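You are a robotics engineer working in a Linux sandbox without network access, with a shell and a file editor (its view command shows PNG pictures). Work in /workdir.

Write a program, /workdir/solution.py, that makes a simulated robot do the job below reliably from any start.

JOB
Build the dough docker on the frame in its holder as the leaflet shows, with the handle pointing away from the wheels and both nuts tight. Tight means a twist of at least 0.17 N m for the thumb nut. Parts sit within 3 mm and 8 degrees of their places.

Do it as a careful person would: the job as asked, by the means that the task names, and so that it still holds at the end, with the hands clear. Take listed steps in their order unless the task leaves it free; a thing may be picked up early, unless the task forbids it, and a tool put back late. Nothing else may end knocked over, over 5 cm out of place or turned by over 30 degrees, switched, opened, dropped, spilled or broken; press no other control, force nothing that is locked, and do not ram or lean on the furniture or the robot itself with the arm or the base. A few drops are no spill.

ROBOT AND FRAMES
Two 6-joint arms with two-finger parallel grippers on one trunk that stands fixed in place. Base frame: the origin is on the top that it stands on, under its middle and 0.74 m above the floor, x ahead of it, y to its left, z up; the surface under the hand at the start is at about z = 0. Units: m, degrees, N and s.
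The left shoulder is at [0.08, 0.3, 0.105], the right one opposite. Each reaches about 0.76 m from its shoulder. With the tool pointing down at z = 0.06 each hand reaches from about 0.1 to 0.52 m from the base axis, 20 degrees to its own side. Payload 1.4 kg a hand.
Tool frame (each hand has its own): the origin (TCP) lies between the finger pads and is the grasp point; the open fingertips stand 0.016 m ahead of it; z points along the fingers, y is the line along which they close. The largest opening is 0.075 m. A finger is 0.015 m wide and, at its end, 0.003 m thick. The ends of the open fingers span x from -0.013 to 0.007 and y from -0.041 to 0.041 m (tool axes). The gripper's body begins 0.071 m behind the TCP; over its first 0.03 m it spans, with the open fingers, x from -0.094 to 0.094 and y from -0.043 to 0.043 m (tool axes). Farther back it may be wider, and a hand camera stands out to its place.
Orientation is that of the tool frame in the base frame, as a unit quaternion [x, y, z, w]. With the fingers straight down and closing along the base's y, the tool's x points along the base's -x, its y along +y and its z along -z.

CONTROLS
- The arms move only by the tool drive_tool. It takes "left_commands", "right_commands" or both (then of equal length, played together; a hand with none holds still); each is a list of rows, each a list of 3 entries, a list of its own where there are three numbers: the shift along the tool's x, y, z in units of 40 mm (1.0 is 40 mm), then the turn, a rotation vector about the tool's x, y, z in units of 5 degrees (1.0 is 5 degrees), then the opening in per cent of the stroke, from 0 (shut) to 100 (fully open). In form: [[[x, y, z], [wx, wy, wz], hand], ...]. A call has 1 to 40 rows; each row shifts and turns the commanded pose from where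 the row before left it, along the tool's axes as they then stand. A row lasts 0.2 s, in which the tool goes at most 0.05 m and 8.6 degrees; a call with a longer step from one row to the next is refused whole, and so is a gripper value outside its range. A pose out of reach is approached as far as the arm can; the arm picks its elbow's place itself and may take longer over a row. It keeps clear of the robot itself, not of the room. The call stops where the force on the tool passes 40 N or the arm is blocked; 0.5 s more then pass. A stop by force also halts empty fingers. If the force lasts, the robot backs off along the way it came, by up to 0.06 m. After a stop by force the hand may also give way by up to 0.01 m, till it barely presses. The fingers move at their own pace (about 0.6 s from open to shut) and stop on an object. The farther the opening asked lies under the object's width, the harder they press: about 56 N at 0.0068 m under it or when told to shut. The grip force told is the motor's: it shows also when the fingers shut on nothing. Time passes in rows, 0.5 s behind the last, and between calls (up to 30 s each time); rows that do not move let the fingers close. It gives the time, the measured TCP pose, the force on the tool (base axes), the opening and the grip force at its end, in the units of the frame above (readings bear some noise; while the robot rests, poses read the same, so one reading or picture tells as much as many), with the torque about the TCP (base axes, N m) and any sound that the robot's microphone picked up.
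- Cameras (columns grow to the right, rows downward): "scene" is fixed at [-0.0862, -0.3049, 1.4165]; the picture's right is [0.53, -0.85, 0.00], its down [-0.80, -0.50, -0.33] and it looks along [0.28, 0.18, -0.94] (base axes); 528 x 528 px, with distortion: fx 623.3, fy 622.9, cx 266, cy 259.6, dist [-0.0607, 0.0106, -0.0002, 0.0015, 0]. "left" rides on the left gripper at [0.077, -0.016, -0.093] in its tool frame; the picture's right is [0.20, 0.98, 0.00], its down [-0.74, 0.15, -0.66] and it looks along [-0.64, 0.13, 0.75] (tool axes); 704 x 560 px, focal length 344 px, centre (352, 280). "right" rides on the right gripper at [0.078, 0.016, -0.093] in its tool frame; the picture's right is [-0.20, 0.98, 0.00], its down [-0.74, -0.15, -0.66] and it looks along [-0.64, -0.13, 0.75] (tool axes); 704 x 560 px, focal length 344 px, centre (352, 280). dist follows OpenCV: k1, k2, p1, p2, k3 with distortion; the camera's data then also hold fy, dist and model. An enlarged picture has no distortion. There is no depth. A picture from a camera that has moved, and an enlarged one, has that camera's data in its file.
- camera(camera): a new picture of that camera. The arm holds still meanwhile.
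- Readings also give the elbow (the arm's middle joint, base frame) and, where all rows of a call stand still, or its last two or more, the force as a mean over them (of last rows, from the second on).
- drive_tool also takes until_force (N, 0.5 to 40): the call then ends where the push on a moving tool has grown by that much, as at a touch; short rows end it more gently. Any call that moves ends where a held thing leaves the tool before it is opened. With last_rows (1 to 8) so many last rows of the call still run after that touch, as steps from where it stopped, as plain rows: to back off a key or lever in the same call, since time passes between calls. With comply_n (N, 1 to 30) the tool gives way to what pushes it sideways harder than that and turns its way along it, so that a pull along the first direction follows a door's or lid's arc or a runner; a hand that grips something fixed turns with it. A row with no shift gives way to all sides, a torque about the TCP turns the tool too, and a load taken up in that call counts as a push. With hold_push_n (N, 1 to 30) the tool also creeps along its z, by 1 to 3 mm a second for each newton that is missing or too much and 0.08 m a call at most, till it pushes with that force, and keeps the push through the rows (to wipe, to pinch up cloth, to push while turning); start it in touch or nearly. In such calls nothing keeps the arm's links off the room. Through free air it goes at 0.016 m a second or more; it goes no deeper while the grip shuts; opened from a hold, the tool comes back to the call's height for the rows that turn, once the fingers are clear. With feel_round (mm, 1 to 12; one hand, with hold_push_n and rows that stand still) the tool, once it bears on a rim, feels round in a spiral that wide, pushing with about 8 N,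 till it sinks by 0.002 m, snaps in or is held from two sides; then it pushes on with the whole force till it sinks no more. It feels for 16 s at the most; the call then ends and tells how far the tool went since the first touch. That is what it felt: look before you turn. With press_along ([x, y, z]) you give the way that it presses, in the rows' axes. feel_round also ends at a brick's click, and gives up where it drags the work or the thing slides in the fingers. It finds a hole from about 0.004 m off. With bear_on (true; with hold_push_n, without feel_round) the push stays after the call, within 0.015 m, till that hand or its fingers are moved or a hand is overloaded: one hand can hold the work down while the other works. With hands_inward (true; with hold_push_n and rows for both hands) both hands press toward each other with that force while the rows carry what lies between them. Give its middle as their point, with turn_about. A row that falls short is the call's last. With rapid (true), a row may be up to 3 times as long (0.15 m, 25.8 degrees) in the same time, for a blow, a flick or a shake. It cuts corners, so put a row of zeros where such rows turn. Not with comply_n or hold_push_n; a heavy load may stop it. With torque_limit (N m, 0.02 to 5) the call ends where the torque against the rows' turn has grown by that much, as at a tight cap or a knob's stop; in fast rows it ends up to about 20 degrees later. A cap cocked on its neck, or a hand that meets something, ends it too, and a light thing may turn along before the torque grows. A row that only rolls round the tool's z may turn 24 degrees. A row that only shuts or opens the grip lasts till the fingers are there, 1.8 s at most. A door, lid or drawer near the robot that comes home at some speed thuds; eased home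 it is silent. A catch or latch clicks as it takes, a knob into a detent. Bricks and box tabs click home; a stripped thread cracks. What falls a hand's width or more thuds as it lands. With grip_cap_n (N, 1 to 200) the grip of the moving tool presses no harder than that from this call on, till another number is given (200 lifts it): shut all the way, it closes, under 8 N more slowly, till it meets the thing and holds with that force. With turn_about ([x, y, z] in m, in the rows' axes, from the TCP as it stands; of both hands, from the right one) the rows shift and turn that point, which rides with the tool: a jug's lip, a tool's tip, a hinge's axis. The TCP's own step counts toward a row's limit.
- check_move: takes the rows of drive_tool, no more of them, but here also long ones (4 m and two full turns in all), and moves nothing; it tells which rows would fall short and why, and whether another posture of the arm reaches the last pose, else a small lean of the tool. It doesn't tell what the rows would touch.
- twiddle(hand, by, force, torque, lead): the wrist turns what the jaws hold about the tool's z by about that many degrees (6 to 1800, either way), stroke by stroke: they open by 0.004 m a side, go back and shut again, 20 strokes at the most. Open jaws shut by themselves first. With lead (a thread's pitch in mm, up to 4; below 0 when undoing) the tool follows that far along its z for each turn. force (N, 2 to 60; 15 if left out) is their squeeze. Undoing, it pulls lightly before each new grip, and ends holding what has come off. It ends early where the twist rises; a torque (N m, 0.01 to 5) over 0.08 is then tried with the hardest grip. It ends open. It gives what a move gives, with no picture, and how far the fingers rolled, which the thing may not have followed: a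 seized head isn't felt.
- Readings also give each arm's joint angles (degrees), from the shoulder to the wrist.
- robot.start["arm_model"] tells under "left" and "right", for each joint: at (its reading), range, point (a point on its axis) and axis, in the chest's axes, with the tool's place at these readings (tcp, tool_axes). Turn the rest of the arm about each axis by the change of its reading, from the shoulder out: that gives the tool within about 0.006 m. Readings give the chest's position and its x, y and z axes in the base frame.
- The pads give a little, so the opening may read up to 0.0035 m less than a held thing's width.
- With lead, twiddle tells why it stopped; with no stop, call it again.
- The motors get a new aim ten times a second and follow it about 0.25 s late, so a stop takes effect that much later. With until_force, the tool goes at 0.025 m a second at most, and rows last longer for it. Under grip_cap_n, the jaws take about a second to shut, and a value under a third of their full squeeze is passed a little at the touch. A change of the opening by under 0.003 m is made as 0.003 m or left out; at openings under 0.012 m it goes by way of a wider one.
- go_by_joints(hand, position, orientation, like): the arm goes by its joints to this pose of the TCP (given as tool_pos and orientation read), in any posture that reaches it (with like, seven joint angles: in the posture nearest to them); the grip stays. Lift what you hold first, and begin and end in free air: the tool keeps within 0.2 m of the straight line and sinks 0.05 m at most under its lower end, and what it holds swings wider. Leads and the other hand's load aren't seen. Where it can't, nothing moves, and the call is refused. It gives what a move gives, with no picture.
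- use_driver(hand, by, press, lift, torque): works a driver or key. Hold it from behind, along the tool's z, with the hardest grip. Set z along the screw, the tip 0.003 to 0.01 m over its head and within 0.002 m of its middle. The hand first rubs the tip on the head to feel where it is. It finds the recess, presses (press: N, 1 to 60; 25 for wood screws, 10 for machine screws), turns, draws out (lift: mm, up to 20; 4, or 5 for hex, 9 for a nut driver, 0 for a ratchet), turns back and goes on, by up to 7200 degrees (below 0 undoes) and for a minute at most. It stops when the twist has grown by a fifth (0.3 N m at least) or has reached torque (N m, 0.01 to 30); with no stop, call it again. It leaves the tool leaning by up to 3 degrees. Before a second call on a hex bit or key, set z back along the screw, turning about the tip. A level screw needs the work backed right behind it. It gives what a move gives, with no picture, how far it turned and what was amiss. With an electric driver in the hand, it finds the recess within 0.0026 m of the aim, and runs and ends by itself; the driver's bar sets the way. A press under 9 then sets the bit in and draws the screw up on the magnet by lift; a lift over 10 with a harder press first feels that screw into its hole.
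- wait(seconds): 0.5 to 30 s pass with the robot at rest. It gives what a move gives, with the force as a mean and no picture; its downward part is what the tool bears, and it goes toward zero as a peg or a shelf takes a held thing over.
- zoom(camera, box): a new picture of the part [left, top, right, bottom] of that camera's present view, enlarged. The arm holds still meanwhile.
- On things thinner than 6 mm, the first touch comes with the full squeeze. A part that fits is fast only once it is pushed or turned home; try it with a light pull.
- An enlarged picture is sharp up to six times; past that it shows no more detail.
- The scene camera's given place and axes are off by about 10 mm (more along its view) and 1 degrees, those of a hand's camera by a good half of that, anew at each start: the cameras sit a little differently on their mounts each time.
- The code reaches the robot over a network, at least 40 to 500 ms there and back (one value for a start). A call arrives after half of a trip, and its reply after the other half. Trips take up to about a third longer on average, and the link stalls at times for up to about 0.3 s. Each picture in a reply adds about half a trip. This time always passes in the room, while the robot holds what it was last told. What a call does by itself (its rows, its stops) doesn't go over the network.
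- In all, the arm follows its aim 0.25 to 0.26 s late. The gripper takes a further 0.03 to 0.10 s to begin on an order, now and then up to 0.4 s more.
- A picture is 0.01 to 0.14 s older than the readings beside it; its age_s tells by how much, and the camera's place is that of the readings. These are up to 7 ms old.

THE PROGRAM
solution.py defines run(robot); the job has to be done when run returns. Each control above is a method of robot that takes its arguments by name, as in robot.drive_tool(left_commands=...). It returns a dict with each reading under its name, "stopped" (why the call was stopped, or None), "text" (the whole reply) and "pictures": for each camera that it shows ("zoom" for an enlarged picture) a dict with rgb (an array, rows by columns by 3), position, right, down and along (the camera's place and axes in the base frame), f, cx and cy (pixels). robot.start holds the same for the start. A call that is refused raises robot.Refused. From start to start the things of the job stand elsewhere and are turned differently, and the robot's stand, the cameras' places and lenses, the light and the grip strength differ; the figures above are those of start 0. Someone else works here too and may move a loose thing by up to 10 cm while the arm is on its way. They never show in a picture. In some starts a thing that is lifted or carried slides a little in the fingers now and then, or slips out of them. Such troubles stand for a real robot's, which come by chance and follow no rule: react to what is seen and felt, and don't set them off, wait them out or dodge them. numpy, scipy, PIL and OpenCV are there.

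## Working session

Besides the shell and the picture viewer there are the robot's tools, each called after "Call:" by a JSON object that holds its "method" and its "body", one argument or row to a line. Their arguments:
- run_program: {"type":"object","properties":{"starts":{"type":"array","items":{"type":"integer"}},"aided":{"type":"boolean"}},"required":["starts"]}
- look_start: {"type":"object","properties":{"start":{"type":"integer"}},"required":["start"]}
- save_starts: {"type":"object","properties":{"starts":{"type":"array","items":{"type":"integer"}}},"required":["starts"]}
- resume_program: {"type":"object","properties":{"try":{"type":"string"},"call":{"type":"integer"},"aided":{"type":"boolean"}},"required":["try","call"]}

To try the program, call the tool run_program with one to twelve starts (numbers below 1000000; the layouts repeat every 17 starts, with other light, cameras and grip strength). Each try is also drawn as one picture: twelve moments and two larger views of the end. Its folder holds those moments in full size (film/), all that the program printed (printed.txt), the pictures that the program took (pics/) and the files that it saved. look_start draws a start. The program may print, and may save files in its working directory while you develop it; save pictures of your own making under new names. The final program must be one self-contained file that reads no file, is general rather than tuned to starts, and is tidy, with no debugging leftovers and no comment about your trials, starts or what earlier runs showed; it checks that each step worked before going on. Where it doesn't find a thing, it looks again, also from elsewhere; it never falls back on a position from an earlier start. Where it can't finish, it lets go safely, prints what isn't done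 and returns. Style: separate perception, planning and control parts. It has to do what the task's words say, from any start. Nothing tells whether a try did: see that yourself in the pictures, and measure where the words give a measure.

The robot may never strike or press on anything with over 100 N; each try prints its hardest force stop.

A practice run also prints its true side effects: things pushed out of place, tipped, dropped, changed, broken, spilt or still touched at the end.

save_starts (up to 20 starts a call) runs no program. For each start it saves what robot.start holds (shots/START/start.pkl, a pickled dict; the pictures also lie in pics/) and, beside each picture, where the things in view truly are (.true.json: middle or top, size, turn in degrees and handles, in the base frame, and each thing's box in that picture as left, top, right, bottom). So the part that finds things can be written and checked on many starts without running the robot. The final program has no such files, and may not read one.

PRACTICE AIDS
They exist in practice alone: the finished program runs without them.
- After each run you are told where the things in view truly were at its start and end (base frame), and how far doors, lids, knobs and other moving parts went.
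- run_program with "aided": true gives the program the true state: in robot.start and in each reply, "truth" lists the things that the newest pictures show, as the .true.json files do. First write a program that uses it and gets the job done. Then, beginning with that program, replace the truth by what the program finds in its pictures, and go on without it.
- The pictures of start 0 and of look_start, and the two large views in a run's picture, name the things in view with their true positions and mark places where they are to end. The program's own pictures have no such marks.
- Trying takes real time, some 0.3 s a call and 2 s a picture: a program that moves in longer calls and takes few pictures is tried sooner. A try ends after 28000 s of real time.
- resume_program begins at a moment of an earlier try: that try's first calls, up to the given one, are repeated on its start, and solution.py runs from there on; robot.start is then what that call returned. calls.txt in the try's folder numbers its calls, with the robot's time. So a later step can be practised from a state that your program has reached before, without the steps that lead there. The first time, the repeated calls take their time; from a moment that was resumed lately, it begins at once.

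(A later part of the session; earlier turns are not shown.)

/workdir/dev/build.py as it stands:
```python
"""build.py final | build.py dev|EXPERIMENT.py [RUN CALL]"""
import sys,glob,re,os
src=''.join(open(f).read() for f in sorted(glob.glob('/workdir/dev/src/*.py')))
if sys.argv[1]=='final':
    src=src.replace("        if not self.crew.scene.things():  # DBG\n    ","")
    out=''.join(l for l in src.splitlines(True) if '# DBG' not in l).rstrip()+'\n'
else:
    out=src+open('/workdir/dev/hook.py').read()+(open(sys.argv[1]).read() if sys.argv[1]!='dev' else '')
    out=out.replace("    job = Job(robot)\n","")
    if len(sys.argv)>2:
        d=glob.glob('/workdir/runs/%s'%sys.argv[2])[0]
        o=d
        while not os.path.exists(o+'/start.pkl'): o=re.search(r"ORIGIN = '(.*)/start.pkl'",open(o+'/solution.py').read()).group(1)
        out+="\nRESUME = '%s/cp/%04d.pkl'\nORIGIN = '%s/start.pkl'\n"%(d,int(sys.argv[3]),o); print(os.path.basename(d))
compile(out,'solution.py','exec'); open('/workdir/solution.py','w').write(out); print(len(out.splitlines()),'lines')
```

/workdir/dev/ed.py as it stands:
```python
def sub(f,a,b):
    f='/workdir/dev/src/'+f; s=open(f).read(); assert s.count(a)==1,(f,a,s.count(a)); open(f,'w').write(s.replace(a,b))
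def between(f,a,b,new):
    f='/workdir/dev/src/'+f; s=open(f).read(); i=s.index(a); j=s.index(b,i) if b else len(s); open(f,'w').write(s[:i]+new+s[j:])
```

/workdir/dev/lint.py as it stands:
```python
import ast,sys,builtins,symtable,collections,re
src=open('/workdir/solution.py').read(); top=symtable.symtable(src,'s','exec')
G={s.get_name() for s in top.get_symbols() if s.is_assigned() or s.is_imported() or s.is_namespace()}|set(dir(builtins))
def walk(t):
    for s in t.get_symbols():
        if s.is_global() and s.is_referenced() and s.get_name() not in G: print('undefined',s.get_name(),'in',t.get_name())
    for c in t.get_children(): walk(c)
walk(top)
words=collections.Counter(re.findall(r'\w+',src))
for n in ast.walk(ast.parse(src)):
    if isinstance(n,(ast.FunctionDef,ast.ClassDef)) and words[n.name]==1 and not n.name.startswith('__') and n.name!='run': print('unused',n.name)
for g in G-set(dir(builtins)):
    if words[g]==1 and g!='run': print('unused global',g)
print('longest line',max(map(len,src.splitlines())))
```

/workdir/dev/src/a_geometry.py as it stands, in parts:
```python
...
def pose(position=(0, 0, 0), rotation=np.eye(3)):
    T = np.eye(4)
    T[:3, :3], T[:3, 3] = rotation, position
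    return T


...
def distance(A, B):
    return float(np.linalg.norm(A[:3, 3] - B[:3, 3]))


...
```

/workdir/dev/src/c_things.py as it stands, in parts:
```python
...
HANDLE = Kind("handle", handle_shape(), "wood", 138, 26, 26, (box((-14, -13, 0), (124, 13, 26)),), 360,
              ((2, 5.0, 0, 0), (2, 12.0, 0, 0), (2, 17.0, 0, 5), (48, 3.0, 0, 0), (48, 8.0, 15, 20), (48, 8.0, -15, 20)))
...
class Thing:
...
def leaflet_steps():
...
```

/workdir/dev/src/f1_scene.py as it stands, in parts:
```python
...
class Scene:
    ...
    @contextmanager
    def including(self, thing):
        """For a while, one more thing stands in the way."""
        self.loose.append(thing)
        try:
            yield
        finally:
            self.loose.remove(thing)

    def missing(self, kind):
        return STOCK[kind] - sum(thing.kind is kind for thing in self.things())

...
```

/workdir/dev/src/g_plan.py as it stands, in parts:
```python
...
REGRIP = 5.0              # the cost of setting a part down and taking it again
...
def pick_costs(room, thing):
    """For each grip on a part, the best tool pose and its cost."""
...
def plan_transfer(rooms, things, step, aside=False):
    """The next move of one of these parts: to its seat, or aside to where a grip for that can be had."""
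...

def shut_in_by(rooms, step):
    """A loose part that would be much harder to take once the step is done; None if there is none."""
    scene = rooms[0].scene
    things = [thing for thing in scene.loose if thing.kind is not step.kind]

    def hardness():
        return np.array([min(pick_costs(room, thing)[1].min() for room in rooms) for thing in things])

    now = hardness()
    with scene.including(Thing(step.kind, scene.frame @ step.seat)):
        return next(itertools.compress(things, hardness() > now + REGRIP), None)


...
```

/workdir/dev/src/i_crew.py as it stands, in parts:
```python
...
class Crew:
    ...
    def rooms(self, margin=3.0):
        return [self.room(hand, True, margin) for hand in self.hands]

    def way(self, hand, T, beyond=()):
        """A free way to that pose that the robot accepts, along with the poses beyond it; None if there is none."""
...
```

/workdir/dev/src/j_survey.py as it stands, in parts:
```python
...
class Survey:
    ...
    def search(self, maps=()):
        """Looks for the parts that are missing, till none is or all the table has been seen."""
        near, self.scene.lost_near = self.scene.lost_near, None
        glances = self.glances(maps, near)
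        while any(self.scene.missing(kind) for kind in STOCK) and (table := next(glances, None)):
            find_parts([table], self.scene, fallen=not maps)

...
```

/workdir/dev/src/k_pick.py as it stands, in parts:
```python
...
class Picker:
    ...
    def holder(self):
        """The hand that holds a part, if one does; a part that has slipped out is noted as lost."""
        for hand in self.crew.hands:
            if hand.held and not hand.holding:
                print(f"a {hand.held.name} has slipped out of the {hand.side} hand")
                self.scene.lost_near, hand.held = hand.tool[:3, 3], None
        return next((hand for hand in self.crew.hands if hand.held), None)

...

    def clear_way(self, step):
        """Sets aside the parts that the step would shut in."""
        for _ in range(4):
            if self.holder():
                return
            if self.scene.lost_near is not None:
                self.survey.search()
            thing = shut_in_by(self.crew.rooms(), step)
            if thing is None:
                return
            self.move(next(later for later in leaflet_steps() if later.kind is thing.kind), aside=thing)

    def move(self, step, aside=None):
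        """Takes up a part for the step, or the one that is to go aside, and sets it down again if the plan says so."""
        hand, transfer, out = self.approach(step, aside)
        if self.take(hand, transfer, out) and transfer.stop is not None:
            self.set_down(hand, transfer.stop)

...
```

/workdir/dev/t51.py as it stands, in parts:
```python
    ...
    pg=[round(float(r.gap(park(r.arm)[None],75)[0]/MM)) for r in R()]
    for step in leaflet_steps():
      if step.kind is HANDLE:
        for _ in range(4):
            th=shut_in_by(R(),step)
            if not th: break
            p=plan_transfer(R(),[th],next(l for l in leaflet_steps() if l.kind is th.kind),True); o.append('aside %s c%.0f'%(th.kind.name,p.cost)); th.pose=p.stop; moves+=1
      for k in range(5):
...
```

```bash
cd /workdir/runs; grep -n "DROP\|PLAN\|found\|glance\|SETBACK\|EDGE\|STIR\|sight\|POST" 027_start122/log.txt | cut -c1-170
```

```text
1:  94     0 PLAN wheel on the round post, 0 mm up left [345.1 202. ] -21/40 1.2 True 3 [ 0.  0. 40.]
2:  99    82 sight wheel 0.66 [ 0.9 -1.4 -2.2] est-true [ 0.   0.6 -2.2] yaw -0.2 true tilt 0 est 0.0
4: 101    84 sight wheel 0.7 [-0.1 -1.1  0.2] est-true [-0.1 -0.5 -2. ] yaw -0.2 true tilt 0 est 0.0
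9: 105    88 DROP wheel on the round post, 0 mm up 0 False
10: 109    92 glance left [0.3 0.2 0.2] 15/0 1
11: 109    92 found wheel 0.62 [344.9 200.4] 0 est-true [0.9 1.4 0. ] yaw -0.5 true tilt 0 est 0.0
12: 109    92 PLAN wheel on the round post, 0 mm up left [344.9 200.4] -20/40 1.2 True 3 [ 0.  0. 40.]
13: 112    95 sight wheel 0.67 [-0.5 -0.9 -1.6] est-true [ 0.5  0.5 -1.6] yaw -0.4 true tilt 0 est 0.0
15: 114    97 sight wheel 0.7 [-0.1 -0.7 -0.3] est-true [ 0.3 -0.2 -1.9] yaw -0.5 true tilt 0 est 0.0
29: 125   107 EDGE 150.0 None 137.7 [-0.1  0.3  0. ]
34: 128   109 EDGE 133.0 None 132.28 [-1.7 -0.3 -5.7]
38: 130   114 STIR 133.0 125.4 [-0.5 -1.  -0. ]
42: 135   119 POST 0.56 253 0.68 [-26.6  -0.9  22.4] lean [ 0.3 -0.1] seat 21.0
43: 136   121 PLAN spacer ring on the round post, 14 mm up left [261.2 -71.6] -60/40 0.8 True 3 [ 0.  0. 40.]
44: 139   125 sight spacer ring 0.7 [-1.4 -7.1  3.6] est-true [ 0.8 -0.7  3.6] yaw -0.0 true tilt 0 est 0.0
45: 141   126 sight spacer ring 0.71 [ 0.2 -0.3 -0.2] est-true [ 1.  -1.   3.4] yaw -0.0 true tilt 0 est 0.0
47: 143   128 sight spacer ring 0.71 [ 0.8  1.  -0.1] est-true [1.8 0.  3.3] yaw -0.0 true tilt 0 est 0.0
52: 149   135 DROP spacer ring on the round post, 14 mm up 3 True
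53: 153   139 glance left [ 0.3 -0.1  0.2] -25/25 1
54: 156   143 glance left [0.3 0.1 0.2] -110/15 1
55: 156   143 found spacer ring 0.49 [427.8 -56.1] 90 est-true [ 0.8 -3.1  2.5] yaw 0.0 true tilt 34 est 90.0
56: 156   143 PLAN spacer ring on the round post, 14 mm up left [326.8 -79.7] -60/40 0.9 True 3 [ 0.  0. 40.]
57: 159   147 sight spacer ring 0.71 [-3.7 -2.8  2.2] est-true [ 0.1 -1.5  2.2] yaw 0.0 true tilt 0 est 0.0
58: 161   148 sight spacer ring 0.72 [0.7 0.  0.2] est-true [ 0.8 -1.5  2.5] yaw 0.0 true tilt 0 est 0.0
61: 164   150 sight spacer ring 0.71 [-0.3  0.8 -0.3] est-true [ 0.4 -0.7  2.2] yaw 0.0 true tilt 0 est 0.0
78: 178   162 EDGE 150.0 None 138.02 [-0.6  0.4 -0.2]
83: 181   165 EDGE 133.0 None 129.15 [-0.4 -0.6 -3.2]
87: 186   170 POST 0.69 175 0.56 [-25.5   0.4  34.6] lean [-0. -0.] seat 35.0
88: 187   172 PLAN wheel on the round post, 24 mm up left [464.3 348.3] 9/40 0.3 True 3 [ 0.  0. 40.]
89: 190   176 sight wheel 0.7 [ 0.1 -0.7 -3. ] est-true [-1.6  1.5 -3. ] yaw 0.3 true tilt 0 est 0.0
91: 192   178 sight wheel 0.73 [ 0.5 -1.6 -0.2] est-true [-1.1 -0.1 -3.2] yaw 0.1 true tilt 0 est 0.0
96: 196   182 DROP wheel on the round post, 24 mm up 0 False
97: 200   186 glance left [0.4 0.4 0.2] -50/15 1
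98: 200   186 found wheel 0.61 [459.7 346.3] 0 est-true [-4.3  5.3  0. ] yaw -1.2 true tilt 0 est 0.0
99: 200   186 PLAN wheel on the round post, 24 mm up left [459.7 346.3] 8/40 0.3 True 3 [ 0.  0. 40.]
100: 203   190 sight wheel 0.69 [ 3.2 -5.8 -3. ] est-true [-1.1 -0.5 -3. ] yaw -0.6 true tilt 0 est 0.0
101: 205   191 sight wheel 0.69 [ 0.4  0.7 -1. ] est-true [-0.6  0.2 -4. ] yaw -0.6 true tilt 0 est 0.0
104: 208   194 sight wheel 0.69 [-0. -1.  1.] est-true [-0.7 -0.8 -3. ] yaw -0.6 true tilt 0 est 0.0
119: 220   206 EDGE 150.0 None 138.15 [ 0.6  0.3 -0.6]
126: 225   209 EDGE 133.0 None 132.32 [ 0.2 -0.4 -5.4]
130: 227   214 STIR 133.0 124.81 [ 0.8 -0.7  0.5]
134: 232   220 POST 0.53 255 0.59 [-26.2  -0.4  45.2] lean [ 0.  -0.3] seat 45.0
135: 233   222 PLAN spacer ring on the round post, 38 mm up left [429.2 272.1] 0/40 0.2 True 3 [ 0.  0. 40.]
136: 236   226 sight spacer ring 0.82 [ 0.3  0.7 -2.3] est-true [-0.5  0.8 -2.3] yaw -0.0 true tilt 0 est 0.0
139: 239   229 sight spacer ring 0.73 [-0.3 -1.3 -0.5] est-true [-0.7 -0.5 -2.8] yaw -0.0 true tilt 0 est 0.0
145: 244   233 DROP spacer ring on the round post, 38 mm up 0 False
146: 248   237 glance left [0.3 0.3 0.2] 35/0 1
147: 248   237 found spacer ring 0.77 [430.6 278.8] 0 est-true [-1.4  0.8  0. ] yaw -0.0 true tilt 0 est 0.0
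148: 248   237 PLAN spacer ring on the round post, 38 mm up left [430.6 278.8] -0/40 0.2 True 3 [ 0.  0. 40.]
149: 251   241 sight spacer ring 0.84 [ 1.7 -0.7 -2.7] est-true [ 0.3  0.2 -2.7] yaw -0.0 true tilt 0 est 0.0
151: 253   243 sight spacer ring 0.73 [-0.4 -0.8 -0. ] est-true [-0.2 -0.6 -2.7] yaw -0.0 true tilt 0 est 0.0
165: 264   253 EDGE 150.0 None 137.01 [-1.  -0.3  1.4]
170: 267   255 EDGE 133.0 None 132.95 [-1.9  0.8 -7.2]
174: 269   260 STIR 133.0 121.71 [ 0.2 -1.3  2.4]
178: 274   266 POST 0.55 175 0.52 [-26.1   0.3  59.1] lean [0.1 0.1] seat 59.0
```

View /workdir/runs/027_start122/film.png

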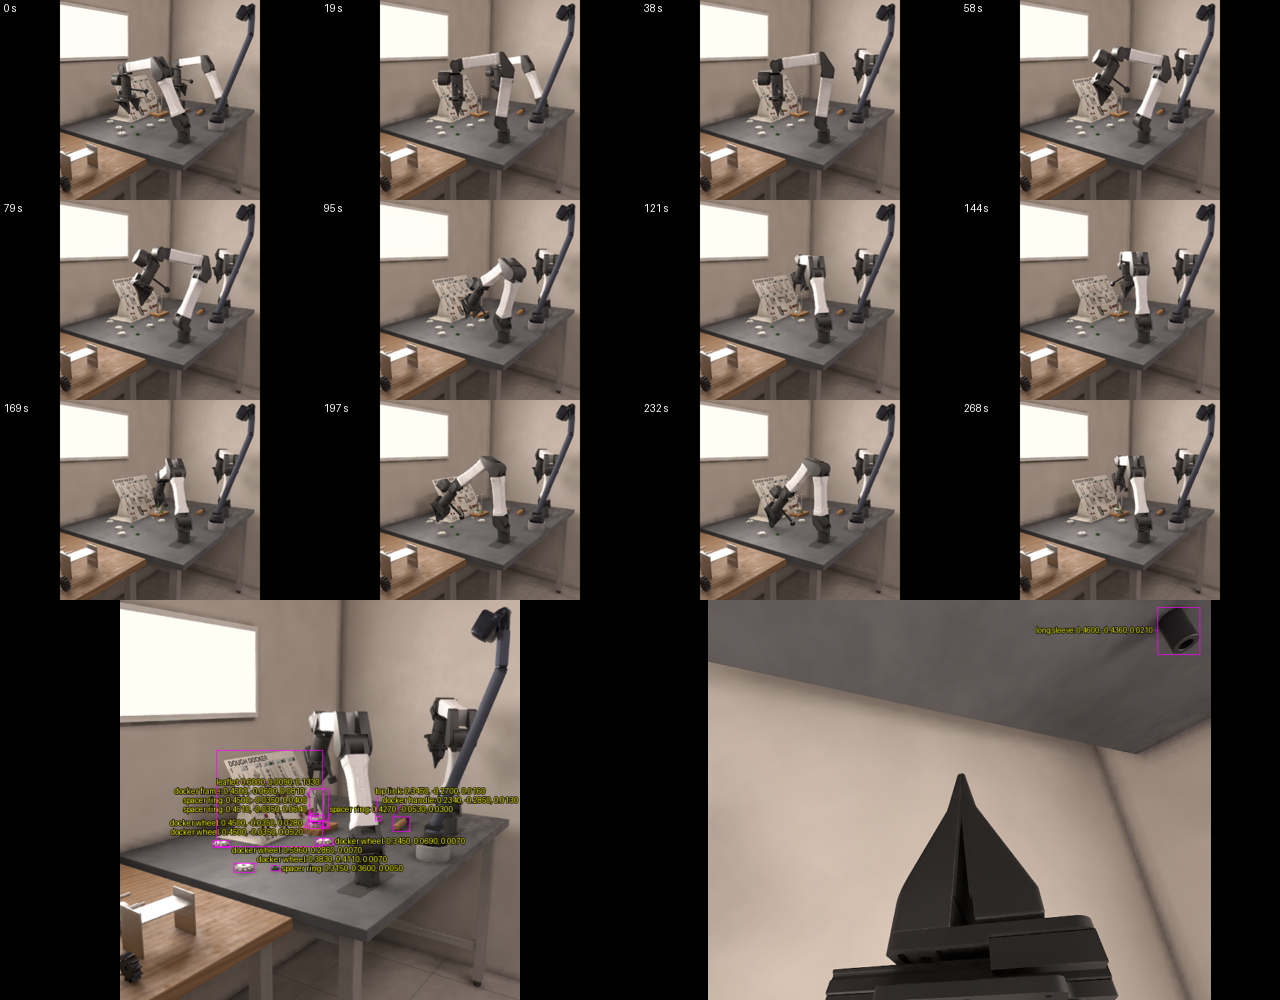

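```bash
cd /workdir/dev && export OMP_NUM_THREADS=1 && cat > /tmp/e9.py <<'E'
import sys; sys.path.insert(0,'/workdir/dev')
from ed import *
between('f1_scene.py','    def including(self','    def missing(','''    def including(self, *things):
        """For a while, these things also stand in the way."""
        self.loose += things
        try:
            yield
        finally:
            self.loose = [thing for thing in self.loose if thing not in things]

''')
between('g_plan.py','def shut_in_by(','\n# ====','''def shut_in(rooms, steps):
    """A loose part that the steps before its own would make much harder to take, with its step; None if there is none."""
    scene = rooms[0].scene

    def hardness(thing):
        return min(pick_costs(room, thing)[1].min() for room in rooms)

    for thing in [thing for thing in scene.loose if distance(thing.pose, scene.frame) < 0.3]:
        last = max(number for number, step in enumerate(steps) if step.kind is thing.kind)
        now = hardness(thing)
        with scene.including(*[Thing(step.kind, scene.frame @ step.seat) for step in steps[:last]]):
            if hardness(thing) > now + REGRIP:
                return thing, steps[last]
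    return None

''')
between('k_pick.py','    def clear_way(','    def move(','''    def clear_way(self, steps):
        """Sets aside the parts that these steps would shut in."""
        for _ in range(4):
            if self.holder():
                return
            if self.scene.lost_near is not None:
                self.survey.search()
            found = shut_in(self.crew.rooms(), steps)
            if found is None:
                return
            self.move(found[1], aside=found[0])

''')
sub('m_job.py','''                if step.kind is HANDLE:
                    self.picker.clear_way(step)
''','''                self.picker.clear_way(self.steps_left)
''')
s=open('/workdir/dev/t51.py').read()
s=s.replace('''    for step in leaflet_steps():
      if step.kind is HANDLE:''','''    for i,step in enumerate(leaflet_steps()):
      if 1:''').replace("th=shut_in_by(R(),step)","th=shut_in(R(),leaflet_steps()[i:])").replace("p=plan_transfer(R(),[th],next(l for l in leaflet_steps() if l.kind is th.kind),True); o.append('aside %s c%.0f'%(th.kind.name,p.cost))","th,ls=th; p=plan_transfer(R(),[th],ls,True); o.append('aside@%d %s %s c%.0f'%(i,th.kind.name,th.pose[:2,3].round(2),p.cost))")
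open('/workdir/dev/t51.py','w').write(s)
E
python /tmp/e9.py && python build.py final && python lint.py; (python t51.py 0 1 2 3 4 5 6 7 8 > /tmp/a.txt 2>&1 &  python t51.py 9 10 11 12 13 14 15 16 > /tmp/b.txt 2>&1; wait); cat /tmp/a.txt /tmp/b.txt
```

```text
2527 lines
longest line 139
0 park [30, 30] moves 15 23s 
1 park [30, 30] moves 15 22s 
2 park [30, 30] moves 17 28s aside@0 thumb nut [ 0.43 -0.18] c10; ring l c26 m3 hop slant
3 park [30, 30] moves 15 28s 
4 park [30, 30] moves 16 31s 
5 park [30, 30] moves 15 19s 
6 park [30, 30] moves 15 30s 
7 park [30, 30] moves 16 23s 
8 park [30, 30] moves 15 27s 
9 park [30, 30] moves 15 19s 
10 park [30, 30] moves 16 28s 
Traceback (most recent call last):
  File "/workdir/dev/t51.py", line 9, in <module>
    th=shut_in(R(),leaflet_steps()[i:])
  File "/workdir/dev/src/g_plan.py", line 390, in shut_in
    last = max(number for number, step in enumerate(steps) if step.kind is thing.kind)
ValueError: max() iterable argument is empty
```

```bash
cd /workdir/dev && export OMP_NUM_THREADS=1 && python - <<'E'
from ed import *
sub('g_plan.py','last = max(number for number, step in enumerate(steps) if step.kind is thing.kind)','last = max((number for number, step in enumerate(steps) if step.kind is thing.kind), default=0)')
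E
(python t51.py 11 12 13 > /tmp/a.txt 2>&1 &  python t51.py 14 15 16 > /tmp/b.txt 2>&1; wait); cat /tmp/a.txt /tmp/b.txt; python build.py dev
```

```text
11 park [30, 30] moves 17 32s 
12 park [30, 30] moves 17 34s 
13 park [30, 30] moves 19 39s aside@0 thumb nut [ 0.56 -0.16] c11; handle r c32 m3 hop
14 park [30, 30] moves 15 30s 
15 park [30, 18] moves 17 18s 
16 park [30, 30] moves 16 25s 
2646 lines
```

Call:
{"method": "run_program", "body": {
  "starts": [136,138,140,141,144,147,149,150,151,152],
  "aided": true
}}

```text
start 136: the program ran to its end; ended at 1556 s after 736 calls; force stops 0; side effects: none; picture: runs/028_start136/film.png
truly, at the start (base frame, m): docker wheel middle [0.524, -0.135, 0.007], turned 58.0 degrees; spacer ring middle [0.41, 0.391, 0.005], turned -180.0 degrees; docker wheel middle [0.266, 0.417, 0.007], turned 150.0 degrees; spacer ring middle [0.305, 0.243, 0.005], turned 13.0 degrees; docker wheel middle [0.233, 0.193, 0.007], turned 3.0 degrees; spacer ring middle [0.366, 0.233, 0.005], turned -22.0 degrees; docker wheel middle [0.312, 0.147, 0.007], turned -101.0 degrees; docker wheel middle [0.445, 0.131, 0.007], turned -150.0 degrees; long sleeve middle [0.366, -0.412, 0.021], turned -48.0 degrees; long sleeve middle [0.593, -0.406, 0.021], turned -81.0 degrees; docker handle middle [0.405, -0.136, 0.013], turned 98.0 degrees; top link middle [0.345, -0.22, 0.016], turned -90.0 degrees; thumb nut middle [0.501, -0.296, 0.009], turned 165.0 degrees; thumb nut middle [0.287, -0.088, 0.009], turned 102.0 degrees; docker frame middle [0.45, -0.01, 0.081], turned -90.0 degrees; leaflet middle [0.688, -0.044, 0.133], turned -90.0 degrees
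truly, at the end (base frame, m): docker wheel middle [0.45, 0.016, 0.123], turned 75.0 degrees; spacer ring middle [0.45, 0.017, 0.087], turned 131.0 degrees; docker wheel middle [0.45, 0.017, 0.052], turned 78.0 degrees; spacer ring middle [0.45, 0.016, 0.04], turned -7.0 degrees; docker wheel middle [0.45, 0.017, 0.099], turned -23.0 degrees; spacer ring middle [0.45, 0.016, 0.064], turned -42.0 degrees; docker wheel middle [0.45, 0.016, 0.028], turned -102.0 degrees; spacer ring middle [0.45, 0.017, 0.111], turned 23.0 degrees; docker wheel middle [0.45, 0.017, 0.076], turned -174.0 degrees; long sleeve middle [0.45, -0.035, 0.111], turned 2.0 degrees; long sleeve middle [0.45, -0.036, 0.042], turned -22.0 degrees; docker handle middle [0.45, -0.092, 0.077], turned -90.0 degrees; top link middle [0.45, -0.01, 0.137], turned -91.0 degrees; thumb nut middle [0.45, 0.016, 0.149], turned -132.0 degrees; thumb nut middle [0.45, -0.036, 0.149], turned 95.0 degrees
The dough docker is built, and both nuts are tight.

start 138: the program ran to its end; ended at 793 s after 521 calls; force stops 0; side effects: none; picture: runs/028_start138/film.png
truly, at the start (base frame, m): docker wheel middle [0.209, 0.034, 0.007], turned -1.0 degrees; spacer ring middle [0.138, 0.292, 0.005], turned -110.0 degrees; docker wheel middle [0.48, 0.365, 0.007], turned -99.0 degrees; spacer ring middle [0.398, 0.061, 0.005], turned 18.0 degrees; docker wheel middle [0.348, 0.356, 0.007], turned 142.0 degrees; spacer ring middle [0.211, 0.278, 0.005], turned 140.0 degrees; docker wheel middle [0.338, 0.129, 0.007], turned -152.0 degrees; spacer ring middle [0.292, -0.027, 0.005], turned 66.0 degrees; docker wheel middle [0.128, 0.101, 0.007], turned -113.0 degrees; long sleeve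 middle [0.454, 0.063, 0.021], turned -34.0 degrees; long sleeve middle [0.458, -0.013, 0.021], turned -161.0 degrees; docker handle middle [0.191, -0.117, 0.013], turned -165.0 degrees; top link middle [0.297, -0.265, 0.016], turned -88.0 degrees; thumb nut middle [0.423, -0.342, 0.009], turned 23.0 degrees; thumb nut middle [0.427, -0.183, 0.009], turned 138.0 degrees; docker frame middle [0.4, -0.06, 0.081], turned -90.0 degrees
truly, at the end (base frame, m): docker wheel middle [0.4, -0.034, 0.099], turned -43.0 degrees; spacer ring middle [0.4, -0.034, 0.111], turned -71.0 degrees; docker wheel middle [0.4, -0.035, 0.028], turned -148.0 degrees; spacer ring middle [0.4, -0.034, 0.04], turned 18.0 degrees; docker wheel middle [0.4, -0.034, 0.052], turned 104.0 degrees; spacer ring middle [0.401, -0.034, 0.087], turned 48.0 degrees; docker wheel middle [0.4, -0.034, 0.076], turned -148.0 degrees; spacer ring middle [0.4, -0.034, 0.064], turned 75.0 degrees; docker wheel middle [0.4, -0.034, 0.123], turned 173.0 degrees; long sleeve middle [0.4, -0.087, 0.042], turned 24.0 degrees; long sleeve middle [0.458, -0.013, 0.021], turned -161.0 degrees; docker handle middle [0.48, -0.195, 0.013], turned -128.0 degrees; top link middle [0.297, -0.265, 0.016], turned -88.0 degrees; thumb nut middle [0.423, -0.342, 0.009], turned 23.0 degrees; thumb nut middle [0.301, 0.242, 0.009], turned -173.0 degrees
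handle on the square post, 43 mm up: the handle is not seen on its post
handle on the square post, 43 mm up: the handle is not seen on its post
handle on the square post, 43 mm up: the handle is not seen on its post
handle on the square post, 43 mm up: the handle is not seen on its post
handle on the square post, 43 mm up: the handle is not seen on its post
handle on the square post, 43 mm up: the handle is not seen on its post
Stopped: the handle is on its post, but not home. Not done: handle on the square post, 43 mm up; sleeve on the square post, 69 mm up; top link on both studs, 112 mm up; thumb nut on the round post, 120 mm up; thumb nut on the square post, 120 mm up.

start 140: the program ran to its end; ended at 1385 s after 715 calls; force stops 0; side effects: none; picture: runs/028_start140/film.png
truly, at the start (base frame, m): docker wheel middle [0.415, 0.285, 0.007], turned 94.0 degrees; spacer ring middle [0.31, 0.013, 0.005], turned -45.0 degrees; docker wheel middle [0.337, 0.115, 0.007], turned 60.0 degrees; spacer ring middle [0.359, -0.044, 0.005], turned 52.0 degrees; docker wheel middle [0.434, 0.374, 0.007], turned -154.0 degrees; docker wheel middle [0.509, 0.154, 0.007], turned -4.0 degrees; spacer ring middle [0.34, 0.352, 0.005], turned 138.0 degrees; docker wheel middle [0.616, 0.253, 0.007], turned 8.0 degrees; long sleeve middle [0.403, -0.183, 0.021], turned 74.0 degrees; long sleeve middle [0.414, -0.389, 0.021], turned 77.0 degrees; docker handle middle [0.415, -0.283, 0.013], turned 74.0 degrees; top link middle [0.345, -0.22, 0.016], turned -90.0 degrees; thumb nut middle [0.349, -0.102, 0.009], turned -136.0 degrees; thumb nut middle [0.478, -0.27, 0.009], turned 3.0 degrees; docker frame middle [0.45, -0.01, 0.081], turned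 -90.0 degrees; leaflet middle [0.663, -0.14, 0.133], turned -96.0 degrees
truly, at the end (base frame, m): docker wheel middle [0.45, 0.016, 0.052], turned 68.0 degrees; spacer ring middle [0.451, 0.016, 0.04], turned -35.0 degrees; docker wheel middle [0.45, 0.016, 0.123], turned 37.0 degrees; spacer ring middle [0.45, 0.016, 0.064], turned 62.0 degrees; docker wheel middle [0.45, 0.016, 0.099], turned 139.0 degrees; spacer ring middle [0.45, 0.016, 0.087], turned 67.0 degrees; docker wheel middle [0.45, 0.016, 0.076], turned -40.0 degrees; spacer ring middle [0.45, 0.016, 0.111], turned 87.0 degrees; docker wheel middle [0.451, 0.016, 0.028], turned -39.0 degrees; long sleeve middle [0.45, -0.036, 0.042], turned 103.0 degrees; long sleeve middle [0.45, -0.035, 0.111], turned 129.0 degrees; docker handle middle [0.45, -0.092, 0.077], turned -90.0 degrees; top link middle [0.45, -0.01, 0.137], turned -90.0 degrees; thumb nut middle [0.45, 0.016, 0.149], turned -77.0 degrees; thumb nut middle [0.45, -0.036, 0.149], turned 40.0 degrees
The dough docker is built, and both nuts are tight.

start 141: the program ran to its end; ended at 1182 s after 766 calls; force stops 0; side effects: none; picture: runs/028_start141/film.png
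truly, at the start (base frame, m): docker wheel middle [0.326, 0.272, 0.007], turned 77.0 degrees; spacer ring middle [0.427, 0.12, 0.005], turned 160.0 degrees; docker wheel middle [0.434, 0.492, 0.007], turned 41.0 degrees; spacer ring middle [0.33, 0.177, 0.005], turned 118.0 degrees; docker wheel middle [0.194, 0.418, 0.007], turned 172.0 degrees; spacer ring middle [0.643, 0.263, 0.005], turned 160.0 degrees; docker wheel middle [0.457, 0.224, 0.007], turned -115.0 degrees; spacer ring middle [0.385, 0.215, 0.005], turned -91.0 degrees; docker wheel middle [0.633, 0.367, 0.007], turned 120.0 degrees; long sleeve middle [0.11, -0.19, 0.021], turned -117.0 degrees; long sleeve middle [0.395, -0.045, 0.021], turned 175.0 degrees; docker handle middle [0.435, -0.27, 0.013], turned 102.0 degrees; top link middle [0.343, -0.214, 0.016], turned -90.0 degrees; thumb nut middle [0.522, -0.191, 0.009], turned 60.0 degrees; thumb nut middle [0.424, -0.426, 0.009], turned 23.0 degrees; docker frame middle [0.45, -0.01, 0.081], turned -90.0 degrees
truly, at the end (base frame, m): docker wheel middle [0.45, 0.016, 0.076], turned 32.0 degrees; spacer ring middle [0.45, 0.016, 0.087], turned 151.0 degrees; docker wheel middle [0.45, 0.016, 0.099], turned -40.0 degrees; spacer ring middle [0.45, 0.016, 0.04], turned 99.0 degrees; docker wheel middle [0.45, 0.016, 0.123], turned 78.0 degrees; spacer ring middle [0.45, 0.016, 0.111], turned 140.0 degrees; docker wheel middle [0.45, 0.016, 0.028], turned -138.0 degrees; spacer ring middle [0.45, 0.016, 0.064], turned -111.0 degrees; docker wheel middle [0.45, 0.016, 0.052], turned 78.0 degrees; long sleeve middle [0.45, -0.036, 0.111], turned -118.0 degrees; long sleeve middle [0.45, -0.036, 0.042], turned -165.0 degrees; docker handle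 middle [0.45, -0.092, 0.077], turned -90.0 degrees; top link middle [0.45, -0.01, 0.137], turned -90.0 degrees; thumb nut middle [0.45, -0.036, 0.149], turned 70.0 degrees; thumb nut middle [0.45, 0.016, 0.149], turned 104.0 degrees; feed bridge middle [0.23, 0.87, 0.045], turned -93.0 degrees
The dough docker is built, and both nuts are tight.

start 144: the program ran to its end; ended at 125 s after 110 calls; force stops 0; side effects: none; picture: runs/028_start144/film.png
truly, at the start (base frame, m): docker wheel middle [0.263, 0.271, 0.007], turned 133.0 degrees; spacer ring middle [0.464, -0.12, 0.005], turned -1.0 degrees; docker wheel middle [0.208, 0.078, 0.007], turned -138.0 degrees; spacer ring middle [0.488, 0.136, 0.005], turned 131.0 degrees; docker wheel middle [0.321, 0.464, 0.007], turned -82.0 degrees; spacer ring middle [0.481, 0.272, 0.005], turned 62.0 degrees; docker wheel middle [0.4, 0.117, 0.007], turned -123.0 degrees; spacer ring middle [0.479, 0.194, 0.005], turned -137.0 degrees; long sleeve middle [0.293, -0.124, 0.021], turned 105.0 degrees; long sleeve middle [0.518, -0.33, 0.021], turned 99.0 degrees; docker handle middle [0.425, -0.462, 0.013], turned -98.0 degrees; top link middle [0.348, -0.215, 0.016], turned -83.0 degrees; thumb nut middle [0.326, -0.044, 0.009], turned -114.0 degrees; thumb nut middle [0.36, -0.329, 0.009], turned -121.0 degrees; leaflet middle [0.657, -0.054, 0.133], turned -94.0 degrees
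truly, at the end (base frame, m): docker wheel middle [0.263, 0.271, 0.007], turned 133.0 degrees; spacer ring middle [0.464, -0.12, 0.005], turned -1.0 degrees; spacer ring middle [0.488, 0.136, 0.005], turned 131.0 degrees; docker wheel middle [0.321, 0.464, 0.007], turned -82.0 degrees; spacer ring middle [0.481, 0.272, 0.005], turned 62.0 degrees; docker wheel middle [0.4, 0.117, 0.007], turned -123.0 degrees; spacer ring middle [0.479, 0.194, 0.005], turned -137.0 degrees; docker wheel middle [0.299, 0.069, 0.007], turned -123.0 degrees; long sleeve middle [0.518, -0.33, 0.021], turned 99.0 degrees; docker handle middle [0.425, -0.462, 0.013], turned -98.0 degrees; feed bridge middle [0.23, 0.87, 0.045], turned -93.0 degrees
Stopped: the left camera does not make out the frame. Not done: wheel on the round post, 0 mm up; spacer ring on the round post, 14 mm up; wheel on the round post, 24 mm up; spacer ring on the round post, 38 mm up; wheel on the round post, 48 mm up; spacer ring on the round post, 62 mm up; wheel on the round post, 72 mm up; spacer ring on the round post, 86 mm up; wheel on the round post, 96 mm up; sleeve on the square post, 0 mm up; handle on the square post, 43 mm up; sleeve on the square post, 69 mm up; top link on both studs, 112 mm up; thumb nut on the round post, 120 mm up; thumb nut on the square post, 120 mm up.

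start 147: the program ran to its end; ended at 1202 s after 785 calls; force stops 0; side effects: none; picture: runs/028_start147/film.png
truly, at the start (base frame, m): docker wheel middle [0.446, 0.248, 0.007], turned -86.0 degrees; spacer ring middle [0.456, -0.193, 0.005], turned 97.0 degrees; docker wheel middle [0.271, 0.233, 0.007], turned 141.0 degrees; spacer ring middle [0.419, 0.113, 0.005], turned 143.0 degrees; docker wheel middle [0.125, 0.072, 0.007], turned 54.0 degrees; spacer ring middle [0.322, -0.007, 0.005], turned -146.0 degrees; docker wheel middle [0.339, 0.162, 0.007], turned -95.0 degrees; spacer ring middle [0.229, 0.148, 0.005], turned -43.0 degrees; docker wheel middle [0.239, -0.06, 0.007], turned -112.0 degrees; long sleeve middle [0.711, -0.201, 0.021], turned -121.0 degrees; long sleeve middle [0.458, -0.295, 0.021], turned -173.0 degrees; docker handle middle [0.368, -0.101, 0.013], turned 109.0 degrees; top link middle [0.541, -0.265, 0.016], turned -45.0 degrees; thumb nut middle [0.632, -0.239, 0.009], turned 42.0 degrees; thumb nut middle [0.675, -0.426, 0.009], turned 45.0 degrees; docker frame middle [0.467, -0.042, 0.081], turned -45.0 degrees
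truly, at the end (base frame, m): docker wheel middle [0.448, -0.024, 0.123], turned -106.0 degrees; spacer ring middle [0.448, -0.024, 0.064], turned 111.0 degrees; docker wheel middle [0.448, -0.024, 0.028], turned 108.0 degrees; spacer ring middle [0.448, -0.024, 0.04], turned 128.0 degrees; docker wheel middle [0.448, -0.024, 0.076], turned -1.0 degrees; spacer ring middle [0.448, -0.024, 0.111], turned -132.0 degrees; docker wheel middle [0.448, -0.024, 0.052], turned -107.0 degrees; spacer ring middle [0.448, -0.024, 0.087], turned -88.0 degrees; docker wheel middle [0.448, -0.024, 0.099], turned -145.0 degrees; long sleeve middle [0.485, -0.06, 0.111], turned -105.0 degrees; long sleeve middle [0.485, -0.06, 0.042], turned -107.0 degrees; docker handle middle [0.525, -0.1, 0.077], turned -45.0 degrees; top link middle [0.467, -0.043, 0.137], turned 135.0 degrees; thumb nut middle [0.448, -0.024, 0.149], turned 97.0 degrees; thumb nut middle [0.485, -0.06, 0.149], turned 112.0 degrees
spacer ring on the round post, 14 mm up: the spacer ring is not where it was seen
The dough docker is built, and both nuts are tight.

start 149: the program ran to its end; ended at 1297 s after 811 calls; force stops 0; side effects: none; picture: runs/028_start149/film.png
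truly, at the start (base frame, m): docker wheel middle [0.234, 0.101, 0.007], turned -137.0 degrees; spacer ring middle [0.504, 0.031, 0.005], turned 84.0 degrees; docker wheel middle [0.412, -0.243, 0.007], turned 112.0 degrees; spacer ring middle [0.368, 0.199, 0.005], turned -166.0 degrees; docker wheel middle [0.13, 0.039, 0.007], turned -46.0 degrees; spacer ring middle [0.132, 0.164, 0.005], turned -54.0 degrees; docker wheel middle [0.331, -0.155, 0.007], turned -152.0 degrees; spacer ring middle [0.2, 0.202, 0.005], turned -117.0 degrees; docker wheel middle [0.419, 0.12, 0.007], turned -62.0 degrees; long sleeve middle [0.353, 0.015, 0.021], turned -25.0 degrees; long sleeve middle [0.382, -0.111, 0.021], turned 4.0 degrees; docker handle middle [0.669, -0.461, 0.013], turned -69.0 degrees; top link middle [0.534, -0.264, 0.016], turned -41.0 degrees; thumb nut middle [0.391, -0.32, 0.009], turned -55.0 degrees; thumb nut middle [0.564, -0.156, 0.009], turned -68.0 degrees; docker frame middle [0.467, -0.042, 0.081], turned -45.0 degrees
truly, at the end (base frame, m): docker wheel middle [0.448, -0.024, 0.099], turned 178.0 degrees; spacer ring middle [0.448, -0.024, 0.04], turned 78.0 degrees; docker wheel middle [0.448, -0.024, 0.076], turned 142.0 degrees; spacer ring middle [0.448, -0.024, 0.064], turned 168.0 degrees; docker wheel middle [0.448, -0.024, 0.123], turned -9.0 degrees; spacer ring middle [0.448, -0.024, 0.111], turned -73.0 degrees; docker wheel middle [0.448, -0.024, 0.028], turned -146.0 degrees; spacer ring middle [0.448, -0.024, 0.087], turned -74.0 degrees; docker wheel middle [0.448, -0.024, 0.052], turned -72.0 degrees; long sleeve middle [0.485, -0.061, 0.042], turned -14.0 degrees; long sleeve middle [0.484, -0.061, 0.111], turned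 9.0 degrees; docker handle middle [0.524, -0.1, 0.077], turned -45.0 degrees; top link middle [0.467, -0.043, 0.137], turned 134.0 degrees; thumb nut middle [0.448, -0.024, 0.149], turned 22.0 degrees; thumb nut middle [0.485, -0.061, 0.149], turned -66.0 degrees
thumb nut on the round post, 120 mm up: the hand has no room to turn the nut
The dough docker is built, and both nuts are tight.

start 150: the program ran to its end; ended at 1097 s after 682 calls; force stops 0; side effects: none; picture: runs/028_start150/film.png
truly, at the start (base frame, m): docker wheel middle [0.479, -0.063, 0.007], turned -31.0 degrees; spacer ring middle [0.29, -0.096, 0.005], turned -83.0 degrees; docker wheel middle [0.555, 0.268, 0.007], turned 65.0 degrees; spacer ring middle [0.467, 0.174, 0.005], turned 158.0 degrees; docker wheel middle [0.22, 0.158, 0.007], turned 110.0 degrees; spacer ring middle [0.447, 0.096, 0.005], turned 27.0 degrees; docker wheel middle [0.387, 0.249, 0.007], turned -157.0 degrees; spacer ring middle [0.313, 0.116, 0.005], turned 140.0 degrees; docker wheel middle [0.355, 0.435, 0.007], turned 16.0 degrees; long sleeve middle [0.208, -0.333, 0.021], turned 113.0 degrees; long sleeve middle [0.273, -0.039, 0.021], turned 82.0 degrees; docker handle middle [0.394, -0.324, 0.013], turned -134.0 degrees; top link middle [0.298, -0.278, 0.016], turned -97.0 degrees; thumb nut middle [0.267, -0.505, 0.009], turned -23.0 degrees; thumb nut middle [0.241, -0.213, 0.009], turned 67.0 degrees; docker frame middle [0.4, -0.06, 0.081], turned -90.0 degrees
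truly, at the end (base frame, m): docker wheel middle [0.399, -0.034, 0.123], turned -68.0 degrees; spacer ring middle [0.399, -0.034, 0.111], turned -83.0 degrees; docker wheel middle [0.4, -0.034, 0.028], turned 23.0 degrees; spacer ring middle [0.399, -0.034, 0.064], turned 138.0 degrees; docker wheel middle [0.4, -0.034, 0.099], turned 76.0 degrees; spacer ring middle [0.4, -0.034, 0.04], turned 7.0 degrees; docker wheel middle [0.399, -0.034, 0.052], turned 177.0 degrees; spacer ring middle [0.4, -0.034, 0.087], turned 130.0 degrees; docker wheel middle [0.4, -0.034, 0.076], turned -40.0 degrees; long sleeve middle [0.399, -0.086, 0.111], turned -176.0 degrees; long sleeve middle [0.4, -0.087, 0.042], turned 82.0 degrees; docker handle middle [0.4, -0.142, 0.077], turned -90.0 degrees; top link middle [0.4, -0.061, 0.137], turned -90.0 degrees; thumb nut middle [0.4, -0.034, 0.149], turned 91.0 degrees; thumb nut middle [0.4, -0.086, 0.149], turned 75.0 degrees; feed bridge middle [0.18, 0.82, 0.045], turned -93.0 degrees
The dough docker is built, and both nuts are tight.

start 151: the program ran to its end; ended at 1151 s after 748 calls; force stops 0; side effects: none; picture: runs/028_start151/film.png
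truly, at the start (base frame, m): docker wheel middle [0.513, 0.299, 0.007], turned -109.0 degrees; spacer ring middle [0.411, -0.09, 0.005], turned -76.0 degrees; docker wheel middle [0.17, 0.218, 0.007], turned 180.0 degrees; spacer ring middle [0.521, 0.233, 0.005], turned 122.0 degrees; docker wheel middle [0.23, 0.121, 0.007], turned 172.0 degrees; spacer ring middle [0.47, 0.218, 0.005], turned 34.0 degrees; docker wheel middle [0.351, 0.034, 0.007], turned 3.0 degrees; spacer ring middle [0.175, 0.398, 0.005], turned -102.0 degrees; docker wheel middle [0.327, 0.569, 0.007], turned -78.0 degrees; long sleeve middle [0.424, -0.225, 0.021], turned -98.0 degrees; long sleeve middle [0.18, -0.139, 0.021], turned -26.0 degrees; docker handle middle [0.5, -0.095, 0.013], turned 132.0 degrees; top link middle [0.345, -0.12, 0.016], turned -90.0 degrees; thumb nut middle [0.534, -0.215, 0.009], turned -71.0 degrees; docker frame middle [0.45, 0.09, 0.081], turned -90.0 degrees; leaflet middle [0.676, 0.114, 0.133], turned -91.0 degrees
truly, at the end (base frame, m): docker wheel middle [0.45, 0.116, 0.028], turned -128.0 degrees; spacer ring middle [0.45, 0.116, 0.064], turned -56.0 degrees; docker wheel middle [0.451, 0.116, 0.123], turned 159.0 degrees; spacer ring middle [0.451, 0.116, 0.087], turned 104.0 degrees; docker wheel middle [0.451, 0.116, 0.076], turned -164.0 degrees; spacer ring middle [0.45, 0.116, 0.04], turned 24.0 degrees; docker wheel middle [0.45, 0.116, 0.052], turned 16.0 degrees; spacer ring middle [0.451, 0.116, 0.111], turned 169.0 degrees; docker wheel middle [0.451, 0.116, 0.099], turned -164.0 degrees; long sleeve middle [0.45, 0.065, 0.042], turned -67.0 degrees; long sleeve middle [0.451, 0.065, 0.111], turned 44.0 degrees; docker handle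 middle [0.45, 0.008, 0.077], turned -90.0 degrees; top link middle [0.45, 0.09, 0.137], turned -90.0 degrees; thumb nut middle [0.45, 0.064, 0.149], turned 56.0 degrees; thumb nut middle [0.45, 0.116, 0.149], turned -63.0 degrees
The dough docker is built, and both nuts are tight.

start 152: the program ran to its end; ended at 1359 s after 754 calls; force stops 0; side effects: none; picture: runs/028_start152/film.png
truly, at the start (base frame, m): docker wheel middle [0.411, 0.103, 0.007], turned -111.0 degrees; spacer ring middle [0.37, 0.463, 0.005], turned 73.0 degrees; docker wheel middle [0.291, -0.011, 0.007], turned 101.0 degrees; spacer ring middle [0.452, 0.198, 0.005], turned -149.0 degrees; docker wheel middle [0.315, 0.322, 0.007], turned 75.0 degrees; spacer ring middle [0.341, -0.093, 0.005], turned 142.0 degrees; docker wheel middle [0.355, 0.201, 0.007], turned 126.0 degrees; spacer ring middle [0.157, 0.141, 0.005], turned -34.0 degrees; docker wheel middle [0.583, 0.374, 0.007], turned 102.0 degrees; long sleeve middle [0.417, -0.183, 0.021], turned 177.0 degrees; long sleeve middle [0.408, -0.128, 0.021], turned 20.0 degrees; docker handle middle [0.528, -0.033, 0.013], turned 88.0 degrees; top link middle [0.347, -0.213, 0.016], turned -86.0 degrees; thumb nut middle [0.198, -0.335, 0.009], turned 140.0 degrees; thumb nut middle [0.353, -0.356, 0.009], turned 162.0 degrees; docker frame middle [0.45, -0.01, 0.081], turned -90.0 degrees
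truly, at the end (base frame, m): docker wheel middle [0.45, 0.017, 0.099], turned -114.0 degrees; spacer ring middle [0.45, 0.017, 0.04], turned 2.0 degrees; docker wheel middle [0.45, 0.017, 0.076], turned 102.0 degrees; spacer ring middle [0.45, 0.017, 0.087], turned -180.0 degrees; docker wheel middle [0.45, 0.016, 0.052], turned 33.0 degrees; spacer ring middle [0.45, 0.016, 0.064], turned 153.0 degrees; docker wheel middle [0.45, 0.016, 0.028], turned 104.0 degrees; spacer ring middle [0.45, 0.017, 0.111], turned 13.0 degrees; docker wheel middle [0.45, 0.017, 0.123], turned 63.0 degrees; long sleeve middle [0.45, -0.035, 0.042], turned -165.0 degrees; long sleeve middle [0.45, -0.035, 0.111], turned 48.0 degrees; docker handle middle [0.449, -0.092, 0.077], turned -91.0 degrees; top link middle [0.45, -0.01, 0.137], turned -91.0 degrees; thumb nut middle [0.45, -0.036, 0.149], turned -86.0 degrees; thumb nut middle [0.45, 0.016, 0.149], turned -115.0 degrees
The dough docker is built, and both nuts are tight.
```

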